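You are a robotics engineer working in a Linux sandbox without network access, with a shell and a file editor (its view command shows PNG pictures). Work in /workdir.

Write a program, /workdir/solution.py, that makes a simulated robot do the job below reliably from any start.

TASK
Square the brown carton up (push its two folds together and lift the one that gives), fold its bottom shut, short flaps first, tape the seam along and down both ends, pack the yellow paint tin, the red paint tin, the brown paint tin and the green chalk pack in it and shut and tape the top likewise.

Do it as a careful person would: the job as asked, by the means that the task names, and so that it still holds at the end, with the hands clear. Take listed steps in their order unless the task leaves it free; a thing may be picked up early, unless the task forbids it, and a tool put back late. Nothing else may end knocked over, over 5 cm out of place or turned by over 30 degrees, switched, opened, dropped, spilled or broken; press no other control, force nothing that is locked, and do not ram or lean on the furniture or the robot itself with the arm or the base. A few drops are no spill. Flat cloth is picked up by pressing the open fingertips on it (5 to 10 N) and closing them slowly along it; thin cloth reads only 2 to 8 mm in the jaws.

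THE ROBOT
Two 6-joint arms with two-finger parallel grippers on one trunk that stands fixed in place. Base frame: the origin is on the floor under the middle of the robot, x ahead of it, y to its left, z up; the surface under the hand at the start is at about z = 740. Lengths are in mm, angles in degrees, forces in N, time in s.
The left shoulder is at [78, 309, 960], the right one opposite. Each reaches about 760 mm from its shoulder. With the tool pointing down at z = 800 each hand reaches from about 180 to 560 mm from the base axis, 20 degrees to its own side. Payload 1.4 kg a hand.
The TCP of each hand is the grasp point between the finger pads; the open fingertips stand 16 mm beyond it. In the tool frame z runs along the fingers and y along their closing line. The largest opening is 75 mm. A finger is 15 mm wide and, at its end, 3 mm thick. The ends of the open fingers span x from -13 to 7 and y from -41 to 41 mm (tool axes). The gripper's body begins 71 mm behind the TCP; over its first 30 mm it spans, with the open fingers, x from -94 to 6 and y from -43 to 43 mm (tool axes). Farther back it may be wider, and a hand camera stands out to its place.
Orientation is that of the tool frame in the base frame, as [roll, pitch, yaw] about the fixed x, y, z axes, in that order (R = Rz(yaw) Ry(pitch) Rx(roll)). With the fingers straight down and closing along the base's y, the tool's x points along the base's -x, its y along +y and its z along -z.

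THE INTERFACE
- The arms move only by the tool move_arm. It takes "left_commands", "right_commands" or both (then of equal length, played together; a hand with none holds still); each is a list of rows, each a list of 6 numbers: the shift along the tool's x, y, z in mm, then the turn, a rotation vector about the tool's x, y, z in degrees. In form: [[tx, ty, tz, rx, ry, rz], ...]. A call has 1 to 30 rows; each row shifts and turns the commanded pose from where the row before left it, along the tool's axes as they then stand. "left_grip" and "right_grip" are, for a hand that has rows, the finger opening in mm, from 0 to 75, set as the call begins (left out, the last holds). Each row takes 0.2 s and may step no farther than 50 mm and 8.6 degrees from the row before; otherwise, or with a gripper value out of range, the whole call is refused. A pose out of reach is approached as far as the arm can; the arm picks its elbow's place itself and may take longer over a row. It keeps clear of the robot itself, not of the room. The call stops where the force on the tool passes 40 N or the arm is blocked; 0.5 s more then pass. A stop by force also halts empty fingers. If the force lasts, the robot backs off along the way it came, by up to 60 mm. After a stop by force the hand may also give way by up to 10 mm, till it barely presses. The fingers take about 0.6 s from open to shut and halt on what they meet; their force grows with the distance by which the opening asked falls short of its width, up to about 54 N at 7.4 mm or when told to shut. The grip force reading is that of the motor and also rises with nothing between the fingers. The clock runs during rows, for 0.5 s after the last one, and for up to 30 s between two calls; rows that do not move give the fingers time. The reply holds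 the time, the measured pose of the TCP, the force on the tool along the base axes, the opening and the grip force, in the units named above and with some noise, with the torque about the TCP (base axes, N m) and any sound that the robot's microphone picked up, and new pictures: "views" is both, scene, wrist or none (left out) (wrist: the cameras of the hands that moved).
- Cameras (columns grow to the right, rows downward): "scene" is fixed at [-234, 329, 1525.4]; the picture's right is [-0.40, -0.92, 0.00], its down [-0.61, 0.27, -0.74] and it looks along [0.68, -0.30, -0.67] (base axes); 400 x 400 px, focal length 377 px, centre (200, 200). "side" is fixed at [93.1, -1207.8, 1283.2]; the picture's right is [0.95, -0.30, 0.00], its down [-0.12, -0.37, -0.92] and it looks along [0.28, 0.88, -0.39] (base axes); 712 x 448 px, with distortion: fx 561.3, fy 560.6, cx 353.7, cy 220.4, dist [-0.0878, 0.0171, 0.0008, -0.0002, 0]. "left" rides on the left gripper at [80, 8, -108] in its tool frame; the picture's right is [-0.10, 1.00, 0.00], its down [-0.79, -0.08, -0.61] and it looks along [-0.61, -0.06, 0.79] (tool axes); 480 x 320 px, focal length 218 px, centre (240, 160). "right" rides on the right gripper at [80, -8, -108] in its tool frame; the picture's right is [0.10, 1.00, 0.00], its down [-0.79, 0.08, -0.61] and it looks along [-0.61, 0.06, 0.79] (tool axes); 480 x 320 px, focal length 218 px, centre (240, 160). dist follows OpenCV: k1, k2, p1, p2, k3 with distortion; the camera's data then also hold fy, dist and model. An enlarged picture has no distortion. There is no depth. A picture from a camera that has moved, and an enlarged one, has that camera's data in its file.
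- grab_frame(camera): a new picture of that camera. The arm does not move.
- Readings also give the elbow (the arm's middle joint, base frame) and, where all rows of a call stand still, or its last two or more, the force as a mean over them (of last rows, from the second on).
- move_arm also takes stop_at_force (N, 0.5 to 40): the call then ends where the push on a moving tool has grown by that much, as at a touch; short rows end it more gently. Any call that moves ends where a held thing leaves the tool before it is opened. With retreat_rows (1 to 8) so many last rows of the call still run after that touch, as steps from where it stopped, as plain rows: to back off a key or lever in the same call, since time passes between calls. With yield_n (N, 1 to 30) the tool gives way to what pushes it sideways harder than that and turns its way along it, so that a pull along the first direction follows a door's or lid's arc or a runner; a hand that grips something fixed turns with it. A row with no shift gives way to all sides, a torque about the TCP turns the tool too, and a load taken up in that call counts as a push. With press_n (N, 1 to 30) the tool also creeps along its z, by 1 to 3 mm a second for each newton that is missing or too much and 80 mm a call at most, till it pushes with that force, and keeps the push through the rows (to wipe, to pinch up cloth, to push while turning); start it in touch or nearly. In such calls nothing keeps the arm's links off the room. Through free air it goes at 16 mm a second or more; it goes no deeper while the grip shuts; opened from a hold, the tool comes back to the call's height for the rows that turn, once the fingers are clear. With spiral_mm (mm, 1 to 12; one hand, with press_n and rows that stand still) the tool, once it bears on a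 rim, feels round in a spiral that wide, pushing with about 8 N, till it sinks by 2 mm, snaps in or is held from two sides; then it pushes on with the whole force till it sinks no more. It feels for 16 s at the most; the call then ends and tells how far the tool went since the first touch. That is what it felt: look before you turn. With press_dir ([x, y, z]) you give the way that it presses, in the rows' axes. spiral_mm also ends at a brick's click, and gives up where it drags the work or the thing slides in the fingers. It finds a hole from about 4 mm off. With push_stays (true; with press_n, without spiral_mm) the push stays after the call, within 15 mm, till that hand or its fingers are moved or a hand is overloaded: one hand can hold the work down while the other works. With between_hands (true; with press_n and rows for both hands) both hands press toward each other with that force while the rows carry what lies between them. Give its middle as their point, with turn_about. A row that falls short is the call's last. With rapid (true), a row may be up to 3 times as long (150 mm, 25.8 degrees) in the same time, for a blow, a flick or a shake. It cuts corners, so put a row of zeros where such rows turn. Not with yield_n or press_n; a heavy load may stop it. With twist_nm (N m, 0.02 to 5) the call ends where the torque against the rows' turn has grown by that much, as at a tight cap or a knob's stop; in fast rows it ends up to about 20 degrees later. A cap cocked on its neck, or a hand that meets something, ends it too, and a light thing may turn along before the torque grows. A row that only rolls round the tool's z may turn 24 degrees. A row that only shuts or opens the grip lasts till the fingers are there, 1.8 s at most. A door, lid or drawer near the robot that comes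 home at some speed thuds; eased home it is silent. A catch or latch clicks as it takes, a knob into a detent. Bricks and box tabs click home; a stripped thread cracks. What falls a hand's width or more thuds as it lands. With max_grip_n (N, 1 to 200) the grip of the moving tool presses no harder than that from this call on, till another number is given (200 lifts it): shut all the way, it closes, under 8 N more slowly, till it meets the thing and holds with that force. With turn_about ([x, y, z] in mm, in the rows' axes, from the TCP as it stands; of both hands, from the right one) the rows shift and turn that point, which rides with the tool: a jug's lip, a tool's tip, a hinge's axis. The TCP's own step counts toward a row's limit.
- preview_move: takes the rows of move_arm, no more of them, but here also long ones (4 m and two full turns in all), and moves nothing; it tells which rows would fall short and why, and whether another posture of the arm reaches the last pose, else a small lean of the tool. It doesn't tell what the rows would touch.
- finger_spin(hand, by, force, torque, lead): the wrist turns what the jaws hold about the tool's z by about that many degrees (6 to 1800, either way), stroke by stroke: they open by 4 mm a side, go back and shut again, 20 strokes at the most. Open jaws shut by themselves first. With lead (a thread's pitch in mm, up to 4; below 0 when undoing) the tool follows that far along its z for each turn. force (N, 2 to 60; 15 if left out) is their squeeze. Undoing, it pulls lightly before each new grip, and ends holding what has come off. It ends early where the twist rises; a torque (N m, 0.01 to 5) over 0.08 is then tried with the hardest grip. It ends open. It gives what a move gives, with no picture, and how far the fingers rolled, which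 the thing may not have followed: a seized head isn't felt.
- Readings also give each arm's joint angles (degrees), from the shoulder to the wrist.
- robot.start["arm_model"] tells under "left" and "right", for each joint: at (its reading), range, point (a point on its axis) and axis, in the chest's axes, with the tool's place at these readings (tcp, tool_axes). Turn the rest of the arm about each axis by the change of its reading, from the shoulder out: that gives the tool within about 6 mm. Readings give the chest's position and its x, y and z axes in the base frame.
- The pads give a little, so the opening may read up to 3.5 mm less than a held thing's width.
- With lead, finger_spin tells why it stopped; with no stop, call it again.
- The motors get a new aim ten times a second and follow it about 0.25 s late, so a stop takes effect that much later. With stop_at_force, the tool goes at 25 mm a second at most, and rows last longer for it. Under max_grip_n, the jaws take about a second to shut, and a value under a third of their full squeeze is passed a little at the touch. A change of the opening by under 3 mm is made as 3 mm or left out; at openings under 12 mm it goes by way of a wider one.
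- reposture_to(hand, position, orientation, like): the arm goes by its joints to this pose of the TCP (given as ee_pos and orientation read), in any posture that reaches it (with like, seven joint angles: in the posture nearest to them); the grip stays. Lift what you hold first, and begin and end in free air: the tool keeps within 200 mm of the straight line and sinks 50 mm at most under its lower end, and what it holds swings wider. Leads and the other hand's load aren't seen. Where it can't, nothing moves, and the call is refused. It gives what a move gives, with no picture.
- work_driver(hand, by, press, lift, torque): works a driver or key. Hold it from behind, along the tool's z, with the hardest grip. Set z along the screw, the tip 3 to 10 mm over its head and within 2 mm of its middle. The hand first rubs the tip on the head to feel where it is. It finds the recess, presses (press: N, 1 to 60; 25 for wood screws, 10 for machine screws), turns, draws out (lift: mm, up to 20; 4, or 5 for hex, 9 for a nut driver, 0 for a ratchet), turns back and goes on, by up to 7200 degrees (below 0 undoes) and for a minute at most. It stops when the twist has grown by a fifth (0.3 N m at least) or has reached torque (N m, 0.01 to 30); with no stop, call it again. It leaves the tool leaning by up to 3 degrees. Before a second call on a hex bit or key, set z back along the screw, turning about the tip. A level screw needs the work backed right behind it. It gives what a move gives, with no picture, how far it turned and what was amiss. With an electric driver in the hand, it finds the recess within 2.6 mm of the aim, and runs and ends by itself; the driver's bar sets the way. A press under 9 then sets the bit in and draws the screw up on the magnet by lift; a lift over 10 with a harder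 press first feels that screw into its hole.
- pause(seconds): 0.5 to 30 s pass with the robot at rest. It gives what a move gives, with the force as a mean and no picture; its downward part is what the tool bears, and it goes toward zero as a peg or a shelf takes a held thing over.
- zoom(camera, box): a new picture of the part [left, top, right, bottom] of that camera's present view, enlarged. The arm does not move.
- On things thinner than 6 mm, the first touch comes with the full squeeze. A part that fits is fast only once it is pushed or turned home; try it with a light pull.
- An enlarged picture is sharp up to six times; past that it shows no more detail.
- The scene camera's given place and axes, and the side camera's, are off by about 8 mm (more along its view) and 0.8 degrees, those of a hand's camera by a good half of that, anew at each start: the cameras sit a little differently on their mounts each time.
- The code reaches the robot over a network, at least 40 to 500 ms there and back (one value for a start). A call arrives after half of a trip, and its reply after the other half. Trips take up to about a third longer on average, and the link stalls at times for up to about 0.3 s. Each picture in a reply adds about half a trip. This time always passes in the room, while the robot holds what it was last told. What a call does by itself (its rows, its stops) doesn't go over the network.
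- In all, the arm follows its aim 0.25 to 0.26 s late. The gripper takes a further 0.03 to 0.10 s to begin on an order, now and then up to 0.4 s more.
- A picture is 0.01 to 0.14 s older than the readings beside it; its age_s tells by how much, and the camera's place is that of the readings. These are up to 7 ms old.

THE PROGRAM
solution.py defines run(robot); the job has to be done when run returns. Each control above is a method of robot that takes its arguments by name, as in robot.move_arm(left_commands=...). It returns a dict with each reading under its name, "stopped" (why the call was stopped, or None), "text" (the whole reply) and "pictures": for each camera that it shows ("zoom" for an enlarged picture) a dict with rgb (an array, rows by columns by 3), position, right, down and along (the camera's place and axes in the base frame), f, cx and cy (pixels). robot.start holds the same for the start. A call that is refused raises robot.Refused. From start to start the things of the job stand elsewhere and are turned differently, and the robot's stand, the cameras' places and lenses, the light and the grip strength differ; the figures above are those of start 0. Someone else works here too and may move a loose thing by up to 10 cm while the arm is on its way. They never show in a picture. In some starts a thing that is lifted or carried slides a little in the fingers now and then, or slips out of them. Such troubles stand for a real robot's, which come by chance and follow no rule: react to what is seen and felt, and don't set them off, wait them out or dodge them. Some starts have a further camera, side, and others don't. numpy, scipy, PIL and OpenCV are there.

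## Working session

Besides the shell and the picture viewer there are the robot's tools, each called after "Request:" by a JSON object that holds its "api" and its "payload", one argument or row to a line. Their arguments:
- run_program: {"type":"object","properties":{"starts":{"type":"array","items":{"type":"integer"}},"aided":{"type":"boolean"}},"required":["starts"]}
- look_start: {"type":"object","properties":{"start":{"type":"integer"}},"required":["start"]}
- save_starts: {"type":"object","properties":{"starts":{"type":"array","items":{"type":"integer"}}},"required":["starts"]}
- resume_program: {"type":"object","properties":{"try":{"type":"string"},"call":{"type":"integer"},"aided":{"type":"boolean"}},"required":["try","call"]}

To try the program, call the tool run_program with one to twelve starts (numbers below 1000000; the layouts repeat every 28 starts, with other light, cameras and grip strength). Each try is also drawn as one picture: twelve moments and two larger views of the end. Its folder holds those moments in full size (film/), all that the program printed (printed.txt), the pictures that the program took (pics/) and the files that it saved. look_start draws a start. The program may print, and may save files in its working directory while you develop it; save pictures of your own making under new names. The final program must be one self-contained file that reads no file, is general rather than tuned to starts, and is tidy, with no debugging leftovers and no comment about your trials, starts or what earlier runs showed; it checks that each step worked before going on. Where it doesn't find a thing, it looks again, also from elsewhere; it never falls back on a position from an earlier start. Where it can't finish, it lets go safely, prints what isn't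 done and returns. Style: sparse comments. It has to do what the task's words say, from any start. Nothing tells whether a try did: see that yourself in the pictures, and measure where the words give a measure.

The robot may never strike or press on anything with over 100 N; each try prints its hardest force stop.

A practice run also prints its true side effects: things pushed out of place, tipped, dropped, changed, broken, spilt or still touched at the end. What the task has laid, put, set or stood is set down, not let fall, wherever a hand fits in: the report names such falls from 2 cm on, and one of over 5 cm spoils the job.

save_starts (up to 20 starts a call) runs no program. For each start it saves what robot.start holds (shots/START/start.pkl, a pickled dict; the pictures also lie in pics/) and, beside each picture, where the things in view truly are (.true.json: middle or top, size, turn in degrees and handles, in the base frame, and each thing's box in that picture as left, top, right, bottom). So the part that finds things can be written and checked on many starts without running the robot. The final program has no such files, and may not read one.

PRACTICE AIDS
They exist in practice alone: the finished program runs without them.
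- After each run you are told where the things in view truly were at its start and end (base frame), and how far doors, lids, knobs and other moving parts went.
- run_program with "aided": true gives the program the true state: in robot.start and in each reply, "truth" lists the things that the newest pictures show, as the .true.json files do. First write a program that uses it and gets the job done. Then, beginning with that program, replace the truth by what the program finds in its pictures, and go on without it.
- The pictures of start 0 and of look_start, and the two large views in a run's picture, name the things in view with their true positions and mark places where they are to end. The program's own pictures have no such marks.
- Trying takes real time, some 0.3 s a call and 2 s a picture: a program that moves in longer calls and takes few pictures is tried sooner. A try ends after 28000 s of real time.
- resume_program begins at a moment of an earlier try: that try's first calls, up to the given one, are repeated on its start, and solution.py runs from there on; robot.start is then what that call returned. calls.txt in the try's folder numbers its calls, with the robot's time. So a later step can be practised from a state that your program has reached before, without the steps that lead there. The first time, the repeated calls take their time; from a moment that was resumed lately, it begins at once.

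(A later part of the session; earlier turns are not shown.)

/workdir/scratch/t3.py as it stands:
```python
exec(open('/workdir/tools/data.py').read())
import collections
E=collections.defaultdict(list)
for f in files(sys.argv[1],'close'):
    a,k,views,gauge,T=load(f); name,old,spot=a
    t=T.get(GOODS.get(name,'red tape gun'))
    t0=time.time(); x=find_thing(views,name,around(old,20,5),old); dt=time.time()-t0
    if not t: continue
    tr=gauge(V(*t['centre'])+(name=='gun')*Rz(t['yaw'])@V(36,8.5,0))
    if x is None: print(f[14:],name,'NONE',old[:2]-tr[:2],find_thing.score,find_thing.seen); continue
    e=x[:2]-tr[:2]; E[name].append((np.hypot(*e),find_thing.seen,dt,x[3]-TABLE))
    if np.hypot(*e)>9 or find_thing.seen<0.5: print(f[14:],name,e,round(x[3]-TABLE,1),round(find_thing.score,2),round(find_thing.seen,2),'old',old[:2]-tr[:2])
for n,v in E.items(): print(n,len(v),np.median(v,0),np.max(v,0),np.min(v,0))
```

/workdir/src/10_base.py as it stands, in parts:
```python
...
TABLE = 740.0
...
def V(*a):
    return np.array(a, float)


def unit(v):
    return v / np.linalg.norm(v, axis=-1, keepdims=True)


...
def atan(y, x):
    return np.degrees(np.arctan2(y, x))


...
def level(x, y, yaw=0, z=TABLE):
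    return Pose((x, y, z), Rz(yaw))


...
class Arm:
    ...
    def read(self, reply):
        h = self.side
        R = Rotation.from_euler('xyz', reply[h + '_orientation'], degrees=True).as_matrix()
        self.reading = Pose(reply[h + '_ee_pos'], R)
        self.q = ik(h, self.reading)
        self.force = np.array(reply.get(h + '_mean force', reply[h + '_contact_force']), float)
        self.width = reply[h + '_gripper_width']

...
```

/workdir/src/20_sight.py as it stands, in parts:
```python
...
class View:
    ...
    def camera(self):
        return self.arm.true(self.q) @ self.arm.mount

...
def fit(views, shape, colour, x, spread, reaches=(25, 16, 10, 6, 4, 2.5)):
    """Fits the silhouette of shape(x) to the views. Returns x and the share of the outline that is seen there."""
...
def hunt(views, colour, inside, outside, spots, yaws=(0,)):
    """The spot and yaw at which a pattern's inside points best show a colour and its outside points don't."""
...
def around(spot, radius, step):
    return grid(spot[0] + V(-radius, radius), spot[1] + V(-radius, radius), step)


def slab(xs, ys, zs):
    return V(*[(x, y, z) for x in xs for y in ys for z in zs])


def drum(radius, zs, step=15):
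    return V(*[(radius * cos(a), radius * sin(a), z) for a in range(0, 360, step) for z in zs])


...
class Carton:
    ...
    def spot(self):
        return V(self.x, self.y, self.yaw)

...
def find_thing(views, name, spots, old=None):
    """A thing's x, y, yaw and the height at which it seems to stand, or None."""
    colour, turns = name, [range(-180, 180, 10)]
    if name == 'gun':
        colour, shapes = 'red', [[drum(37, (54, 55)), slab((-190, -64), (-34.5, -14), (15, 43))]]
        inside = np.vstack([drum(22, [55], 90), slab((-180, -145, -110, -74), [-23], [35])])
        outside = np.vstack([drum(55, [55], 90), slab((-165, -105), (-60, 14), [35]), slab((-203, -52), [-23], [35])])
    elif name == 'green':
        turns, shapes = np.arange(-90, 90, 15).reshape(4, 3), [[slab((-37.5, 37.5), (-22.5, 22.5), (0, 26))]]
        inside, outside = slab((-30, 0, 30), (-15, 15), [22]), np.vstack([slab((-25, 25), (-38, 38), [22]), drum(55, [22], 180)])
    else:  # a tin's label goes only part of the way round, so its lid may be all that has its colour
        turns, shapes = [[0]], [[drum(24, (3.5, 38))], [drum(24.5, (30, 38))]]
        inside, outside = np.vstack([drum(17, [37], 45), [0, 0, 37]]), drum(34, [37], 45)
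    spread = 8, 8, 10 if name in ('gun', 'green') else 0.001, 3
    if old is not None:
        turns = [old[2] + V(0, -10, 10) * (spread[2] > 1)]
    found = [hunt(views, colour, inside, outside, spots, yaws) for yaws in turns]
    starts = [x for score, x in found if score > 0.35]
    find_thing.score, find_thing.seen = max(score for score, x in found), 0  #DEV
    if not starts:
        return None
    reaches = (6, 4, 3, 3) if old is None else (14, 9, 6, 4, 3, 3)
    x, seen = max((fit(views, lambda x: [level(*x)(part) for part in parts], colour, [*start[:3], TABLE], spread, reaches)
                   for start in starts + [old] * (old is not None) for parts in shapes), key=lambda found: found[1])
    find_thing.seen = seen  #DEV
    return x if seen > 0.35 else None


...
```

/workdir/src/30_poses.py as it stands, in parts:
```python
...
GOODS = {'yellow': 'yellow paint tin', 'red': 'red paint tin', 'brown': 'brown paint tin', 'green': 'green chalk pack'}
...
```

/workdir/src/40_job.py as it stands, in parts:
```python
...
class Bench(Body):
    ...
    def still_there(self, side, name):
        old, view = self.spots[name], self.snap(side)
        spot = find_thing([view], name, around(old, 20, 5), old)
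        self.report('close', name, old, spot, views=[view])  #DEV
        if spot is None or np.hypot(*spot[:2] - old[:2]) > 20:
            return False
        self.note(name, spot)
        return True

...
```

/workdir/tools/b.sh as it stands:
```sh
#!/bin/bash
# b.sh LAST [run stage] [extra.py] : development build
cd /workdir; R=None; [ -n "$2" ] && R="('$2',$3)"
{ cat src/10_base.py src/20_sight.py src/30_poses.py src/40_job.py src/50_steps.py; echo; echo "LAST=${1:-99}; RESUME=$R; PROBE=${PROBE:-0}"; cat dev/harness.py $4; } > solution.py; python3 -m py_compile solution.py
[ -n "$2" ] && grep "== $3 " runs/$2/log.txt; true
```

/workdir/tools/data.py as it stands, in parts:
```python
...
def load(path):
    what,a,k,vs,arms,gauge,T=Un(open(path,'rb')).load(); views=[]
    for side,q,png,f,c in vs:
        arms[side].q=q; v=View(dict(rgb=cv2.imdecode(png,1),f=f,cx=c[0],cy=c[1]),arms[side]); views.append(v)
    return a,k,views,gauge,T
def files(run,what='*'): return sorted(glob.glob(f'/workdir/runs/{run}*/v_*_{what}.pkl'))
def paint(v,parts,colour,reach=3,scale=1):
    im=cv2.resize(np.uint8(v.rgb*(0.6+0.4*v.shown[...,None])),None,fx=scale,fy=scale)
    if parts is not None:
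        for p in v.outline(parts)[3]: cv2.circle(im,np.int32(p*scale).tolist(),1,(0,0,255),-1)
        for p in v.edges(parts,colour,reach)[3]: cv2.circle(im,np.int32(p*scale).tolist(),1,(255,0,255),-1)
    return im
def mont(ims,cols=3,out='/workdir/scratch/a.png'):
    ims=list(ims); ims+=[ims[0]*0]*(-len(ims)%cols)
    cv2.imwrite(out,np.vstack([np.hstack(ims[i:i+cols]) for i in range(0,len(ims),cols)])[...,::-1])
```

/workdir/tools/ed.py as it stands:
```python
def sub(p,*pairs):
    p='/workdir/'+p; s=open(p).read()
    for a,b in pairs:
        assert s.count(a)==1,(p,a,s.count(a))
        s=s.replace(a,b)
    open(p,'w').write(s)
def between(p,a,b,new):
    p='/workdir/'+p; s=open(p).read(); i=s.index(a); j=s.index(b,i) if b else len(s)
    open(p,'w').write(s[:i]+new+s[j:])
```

```bash
cd /workdir; cat > scratch/t4.py <<'EOF'
exec(open('/workdir/tools/data.py').read())
ims=[]
for f in sys.argv[1:]:
    a,k,views,gauge,T=load('/workdir/runs/'+f+'_close.pkl'); name,old,spot=a
    x=find_thing(views,name,around(old,20,5),old)
    v=views[0]
    parts=None
    if x is not None: parts=[level(*x)(slab((-37.5, 37.5), (-22.5, 22.5), (0, 26)) if name=='green' else drum(24,(3.5,38)))]
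    im=paint(v,parts,name)
    ims+=[im,np.uint8(v.maps[name][...,None].repeat(3,2)*255)]
    t=T.get(GOODS[name]); print(f,x,t)
mont(ims,4)
EOF
python3 scratch/t4.py 108_start5/v_0113 108_start9/v_0277 108_start9/v_0302 108_start9/v_0381; grep -n "yellow" runs/108_start9/log.txt | head -60
```

```text
108_start5/v_0113 [592.  206.5 -91.9 740.1] {'name': 'green chalk pack', 'centre': [600.0, 218.0, 753.0], 'size': [75.0, 45.0, 26.0], 'yaw': 178.0, 'tilt': 0, 'foot_top_z': [740.0, 766.0]}
108_start9/v_0277 [661.7  59.1   0.  734.2] {'name': 'yellow paint tin', 'centre': [691.0, 45.0, 759.0], 'size': [50.0, 50.0, 38.0], 'yaw': 133.0, 'tilt': 0, 'foot_top_z': [740.0, 779.0]}
108_start9/v_0302 [668.2  50.8   0.  732.4] {'name': 'yellow paint tin', 'centre': [691.0, 45.0, 759.0], 'size': [50.0, 50.0, 38.0], 'yaw': 133.0, 'tilt': 0, 'foot_top_z': [740.0, 779.0]}
108_start9/v_0381 None {'name': 'yellow paint tin', 'centre': [691.0, 45.0, 759.0], 'size': [50.0, 50.0, 38.0], 'yaw': 133.0, 'tilt': 0, 'foot_top_z': [740.0, 779.0]}
3:39 survey leaflet[ 731. -265.  -90.] gun[ 467.3 -506.2   33.8  741.4] yellow[620.6  85.3  -0.  736.9] red[480.6 172.6   0.  738.5] brown[461.1  70.5   0.  739.1] green[ 305.5   45.5 -172.1  739.1] gun [-1.8  1.7] yellow [ 1.8 -0.8] red [3.5 0.1] brown [2.2 0.3] green [2.1 0.2] table [ 210. -800.] [800. 455.]
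17:139 close yellow [620.6  85.3  -0.  736.9] [606.9  86.4  -0.  739.6] 1.00 0.50 true [618.7  86.1 759. ] 119.00 0
18:141 close yellow [606.9  86.4  -0.  739.6] [602.5  86.6  -0.  740.2] 0.98 0.56 true [618.7  86.1 759. ] 119.00 0
19:149 missed yellow 0.00
20:155 close yellow [630.3  80.5   0.  739.3] [626.7  82.5   0.  737. ] 1.00 0.55 true [628.8  82.3 759. ] 126.00 0
21:157 close yellow [626.7  82.5   0.  737. ] [609.4  86.7   0.  740.1] 0.82 0.46 true [628.8  82.3 759. ] 126.00 0
22:165 missed yellow 0.00
23:171 close yellow [635.8  79.5  -0.  739.3] [631.3  77.3   0.  737.3] 1.00 0.48 true [635.9  79.4 759. ] 124.00 0
24:173 close yellow [631.3  77.3   0.  737.3] [614.6  80.9  -0.  740.2] 0.86 0.45 true [635.9  79.4 759. ] 124.00 0
25:181 missed yellow 0.00
26:187 close yellow [647.   71.   -0.  739.7] None 1.00 0.35 true [648.   71.6 759. ] 111.00 0
27:192 close yellow [647.8  70.    0.  738.8] [640.4  72.9   0.  739. ] 1.00 0.36 true [648.   71.6 759. ] 111.00 0
28:194 close yellow [640.4  72.9   0.  739. ] [624.6  77.5   0.  739.1] 0.85 0.46 true [648.   71.6 759. ] 111.00 0
29:202 missed yellow 0.00
30:208 close yellow [650.5  65.7  -0.  739.1] [643.4  69.3   0.  740. ] 1.00 0.36 true [653.1  67.7 759. ] 113.00 0
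31:210 close yellow [643.4  69.3   0.  740. ] [628.1  73.8   0.  739.5] 0.89 0.47 true [653.1  67.7 759. ] 113.00 0
32:215 missed yellow 0.00
33:219 TROUBLE the yellow paint tin can not be picked up make_room clear_table park pick
35:232 close yellow [655.8  61.4  -0.  739.5] [648.8  62.8   0.  739.5] 1.00 0.39 true [658.2  62.8 759. ] 117.00 0
36:234 close yellow [648.8  62.8   0.  739.5] [633.7  66.1  -0.  739.3] 0.90 0.47 true [658.2  62.8 759. ] 117.00 0
37:239 missed yellow 0.00
38:245 close yellow [665.   56.3   0.  739.2] [656.7  59.    0.  738.3] 0.98 0.41 true [665.3  56.9 759. ] 133.00 0
39:247 close yellow [656.7  59.    0.  738.3] [635.4  64.4   0.  738.8] 0.87 0.39 true [665.3  56.9 759. ] 133.00 0
40:252 close yellow [664.6  55.7  -0.  739.2] [655.   59.6   0.  739.7] 0.95 0.40 true [665.3  56.9 759. ] 133.00 0
41:254 close yellow [655.   59.6   0.  739.7] [634.7  65.1   0.  739.2] 0.92 0.40 true [665.3  56.9 759. ] 133.00 0
42:259 close yellow [664.3  55.7   0.  739.2] [654.3  60.    0.  739.8] 1.00 0.40 true [665.3  56.9 759. ] 133.00 0
43:261 close yellow [654.3  60.    0.  739.8] [648.4  61.7   0.  742.3] 0.94 0.35 true [665.3  56.9 759. ] 133.00 0
44:269 missed yellow 0.00
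45:275 close yellow [676.   50.   -0.  739.2] [661.5  55.    0.  740.5] 0.58 0.40 true [677.4  51.1 759. ] 133.00 0
46:277 close yellow [661.5  55.    0.  740.5] None 0.56 0.33 true [677.4  51.1 759. ] 133.00 0
47:282 close yellow [675.1  50.6  -0.  738.9] [658.8  52.6   0.  741.2] 0.50 0.39 true [677.4  51.1 759. ] 133.00 0
48:284 close yellow [658.8  52.6   0.  741.2] [636.5  57.4   0.  738.3] 0.63 0.37 true [677.4  51.1 759. ] 133.00 0
49:287 TROUBLE the yellow paint tin can not be picked up make_room clear_table park pick
51:300 close yellow [673.8  50.6  -0.  738.8] [663.6  51.8   0.  740.2] 1.00 0.41 true [677.4  51.1 759. ] 133.00 0
52:302 close yellow [663.6  51.8   0.  740.2] [642.5  56.3   0.  738.9] 0.96 0.39 true [677.4  51.1 759. ] 133.00 0
53:307 close yellow [675.1  50.7  -0.  738.9] [659.9  52.4   0.  740.7] 0.46 0.41 true [677.4  51.1 759. ] 133.00 0
54:309 close yellow [659.9  52.4   0.  740.7] [637.4  57.4   0.  738. ] 0.66 0.36 true [677.4  51.1 759. ] 133.00 0
55:314 close yellow [674.5  50.6  -0.  738.9] [664.1  50.7   0.  740. ] 0.99 0.40 true [677.4  51.1 759. ] 133.00 0
56:316 close yellow [664.1  50.7   0.  740. ] [643.5  55.7   0.  739. ] 0.97 0.38 true [677.4  51.1 759. ] 133.00 0
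57:321 close yellow [675.   51.1  -0.  738.9] [660.8  52.1   0.  740.2] 0.42 0.43 true [677.4  51.1 759. ] 133.00 0
58:323 close yellow [660.8  52.1   0.  740.2] None 0.64 0.33 true [677.4  51.1 759. ] 133.00 0
59:328 close yellow [674.3  50.5   0.  738.9] [664.3  50.7   0.  739.8] 1.00 0.40 true [677.4  51.1 759. ] 133.00 0
60:330 close yellow [664.3  50.7   0.  739.8] [643.4  56.2   0.  738.9] 1.00 0.38 true [677.4  51.1 759. ] 133.00 0
61:335 close yellow [675.4  50.5  -0.  738.9] [658.9  52.8   0.  741.3] 0.44 0.41 true [677.4  51.1 759. ] 133.00 0
62:337 close yellow [658.9  52.8   0.  741.3] [636.7  58.    0.  738.5] 0.64 0.37 true [677.4  51.1 759. ] 133.00 0
63:340 TROUBLE the yellow paint tin can not be picked up make_room clear_table park pick
65:353 close yellow [674.3  50.9  -0.  738.8] [663.9  51.9   0.  740.2] 1.00 0.40 true [677.4  51.1 759. ] 133.00 0
66:355 close yellow [663.9  51.9   0.  740.2] [643.4  56.4   0.  739.2] 0.98 0.39 true [677.4  51.1 759. ] 133.00 0
67:360 close yellow [675.1  50.6  -0.  738.9] [659.6  52.8   0.  740.8] 0.43 0.42 true [677.4  51.1 759. ] 133.00 0
68:362 close yellow [659.6  52.8   0.  740.8] None 0.71 0.28 true [677.4  51.1 759. ] 133.00 0
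69:367 close yellow [674.5  51.1  -0.  738.9] [664.3  50.5   0.  739.8] 0.99 0.40 true [677.4  51.1 759. ] 133.00 0
70:369 close yellow [664.3  50.5   0.  739.8] [643.4  56.1   0.  738.9] 0.99 0.35 true [677.4  51.1 759. ] 133.00 0
71:374 close yellow [674.6  50.7  -0.  738.9] [663.8  51.1   0.  740.2] 1.00 0.41 true [677.4  51.1 759. ] 133.00 0
72:376 close yellow [663.8  51.1   0.  740.2] [642.9  56.    0.  739. ] 0.98 0.39 true [677.4  51.1 759. ] 133.00 0
73:381 close yellow [675.   50.8  -0.  738.9] [657.9  53.2   0.  741.2] 0.37 0.42 true [677.4  51.1 759. ] 133.00 0
74:383 close yellow [657.9  53.2   0.  741.2] None 0.66 0.35 true [677.4  51.1 759. ] 133.00 0
75:388 close yellow [675.8  49.7   0.  739.4] [660.6  55.6   0.  740.8] 0.62 0.43 true [677.4  51.1 759. ] 133.00 0
76:390 close yellow [660.6  55.6   0.  740.8] None 0.55 0.31 true [677.4  51.1 759. ] 133.00 0
77:393 TROUBLE the yellow paint tin can not be picked up make_room clear_table park pick
78:398 FAILED (, line 1800, in do , line 1488, in make_room , line 1283, in clear_table , line 1262, in park , line 1153, in pick) Trouble('the yellow paint tin can not be picked up')
```

View /workdir/scratch/a.png

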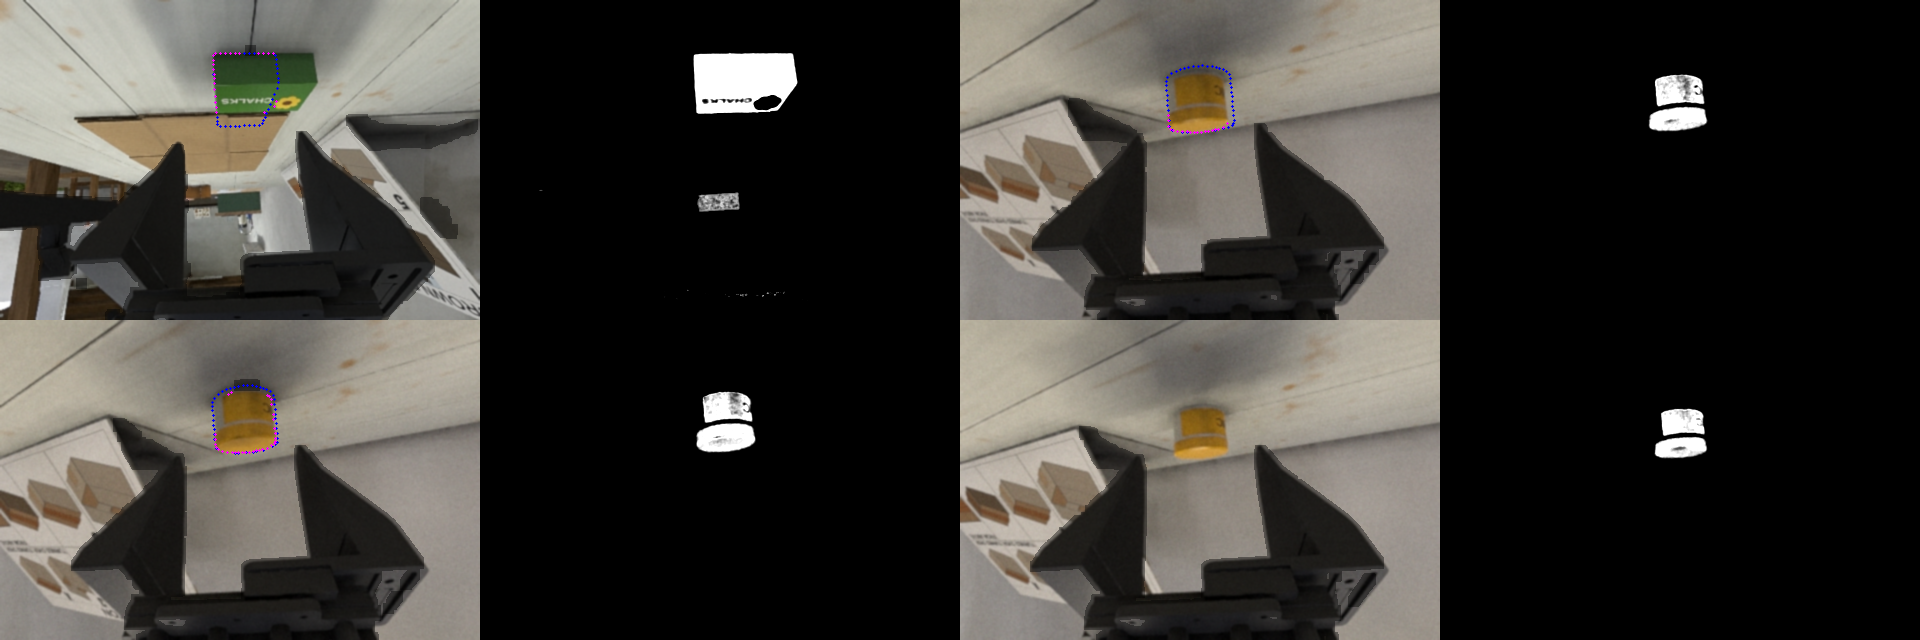

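```bash
cd /workdir; cat > scratch/e.py <<'EOF'
exec(open('/workdir/tools/ed.py').read())
sub('src/20_sight.py',
("    colour, turns = name, [range(-180, 180, 10)]\n", "    colour, turns = name, [np.arange(-180, 180, 10) if old is None else V(0, -10, 10)]\n"),
("np.arange(-90, 90, 15).reshape(4, 3)", "np.arange(-105, 75, 15).reshape(4, 3)"),
("        turns, shapes = [[0]], [[drum(24, (3.5, 38))], [drum(24.5, (30, 38))]]\n", "        lid = drum(LR, (30, 38))\n        turns, shapes = [V(0)], [[lid, drum(BR, (3.5, 30))], [lid]]\n"),
("""    if old is not None:
        turns = [old[2] + V(0, -10, 10) * (spread[2] > 1)]
    found = [hunt(views, colour, inside, outside, spots, yaws) for yaws in turns]
""", """    found = [hunt(views, colour, inside, outside, spots, yaws + (0 if old is None else old[2])) for yaws in turns]
"""))
sub('src/40_job.py',
("np.hypot(*spot[:2] - old[:2]) > 20:\n            return False", "np.hypot(*spot[:2] - old[:2]) > 20 or abs(spot[2] - old[2]) > 25:\n            return False"))
EOF
python3 scratch/e.py
cat > scratch/t5.py <<'EOF'
exec(open('/workdir/tools/data.py').read())
D=[]
for f in files('108','close'):
    a,k,views,gauge,T=load(f); name,old,spot=a
    t=T.get(GOODS.get(name,'x'))
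    if t and name!='green' and not ('start9' in f and int(f[-14:-10])>260): D.append((f,name,old,views,gauge(V(*t['centre']))))
for LR,BR in ((24.5,24),(25,23),(24.5,22.5),(24,22),(25,22),(24,23),(23.5,22)):
    out=[]
    for f,name,old,views,tr in D:
        x=find_thing(views,name,around(old,20,5),old)
        if x is None: continue
        c=views[0].camera().p; d=unit((tr-c)[:2]); el=atan(c[2]-tr[2],np.hypot(*(tr-c)[:2]))
        out.append(((x[:2]-tr[:2])@d,x[3]-TABLE,find_thing.seen,el,np.sqrt(np.mean(np.minimum(fit.miss**2,4))),np.hypot(*x[:2]-tr[:2])))
    o=np.array(out); lo=o[:,3]<40
    with np.printoptions(precision=2): print(LR,BR,len(o),lo.sum(),'low',o[lo].mean(0),o[lo].std(0)[:2],'high',o[~lo].mean(0),o[~lo].std(0)[:2])
EOF
time python3 scratch/t5.py
```

```text
24.5 24 124 22 low [-4.17 -5.65  0.98 29.2   0.71  4.83] [1.65 1.89] high [-0.79 -0.68  0.93 55.04  0.72  3.16] [3.04 1.88]
25 23 124 22 low [-2.37 -6.49  0.94 29.2   0.9   3.58] [1.9 1.6] high [-0.86 -1.5   0.93 55.04  0.77  3.17] [2.96 1.82]
24.5 22.5 124 22 low [-4.1  -5.69  0.98 29.2   0.71  4.85] [1.83 1.87] high [-2.02  0.13  0.93 55.04  0.72  3.48] [2.82 1.78]
24 22 124 22 low [-6.14 -4.7   0.99 29.2   0.54  6.63] [2.12 2.04] high [-3.2   1.75  0.93 55.04  0.7   4.18] [2.77 1.77]
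25 22 124 22 low [-2.44 -6.46  0.94 29.2   0.9   3.54] [1.73 1.62] high [-1.42 -1.12  0.92 55.04  0.77  3.38] [3.03 1.83]
24 23 124 22 low [-6.09 -4.72  0.99 29.2   0.54  6.64] [2.26 2.03] high [-2.5   1.34  0.94 55.04  0.7   3.78] [2.9  1.99]
23.5 22 124 22 low [-8.07 -3.77  0.99 29.2   0.44  8.42] [2.24 2.19] high [-3.95  3.08  0.93 55.04  0.79  4.8 ] [2.91 1.93]
real	0m37.095s
user	0m36.503s
sys	0m0.775s
```

```bash
cd /workdir; sed -i 's/drum(LR, /drum(25, /; s/drum(BR, /drum(23, /' src/20_sight.py; python3 scratch/t3.py 108 | grep -v start9; tools/b.sh 99
```

```text
108_start0/v_0154_close.pkl brown NONE [ 36.1 -70.5] 0.006035256 0
108_start0/v_0795_close.pkl red [-10.2  -0.4] 0.5 1.0 0.98 old [-9.3  4.5]
108_start0/v_0797_close.pkl red [-10.5  -0.3] 0.5 1.0 0.98 old [-10.5  -0.4]
108_start0/v_0828_close.pkl brown [-9.  -0.4] 0.2 1.0 0.91 old [-9.2 -0.3]
108_start1/v_0129_close.pkl brown NONE [-10.3  86.5] 0.007397875 0
108_start7/v_0097_close.pkl red NONE [-17.6  57.9] 0.2976184 0
108_start7/v_0177_close.pkl brown NONE [  -4.  -113.2] 0.024346357 0
gun 90 [2.6 0.9 0.  1.1] [7.5 1.  0.  4.6] [ 0.5  0.8  0.  -1.5]
green 39 [ 2.9  1.   0.  -2.5] [7.5 1.  0.  1.9] [ 0.3  0.9  0.  -4.1]
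red 32 [ 3.1  0.9  0.  -1.7] [10.5  1.   0.   1.9] [ 0.7  0.8  0.  -5.7]
yellow 77 [ 4.2  0.9  0.  -6.3] [18.5  1.   0.   1.3] [ 0.6  0.7  0.  -9.2]
brown 43 [ 3.5  0.9  0.  -1.2] [9. 1. 0. 3.] [ 0.2  0.8  0.  -5.1]
```

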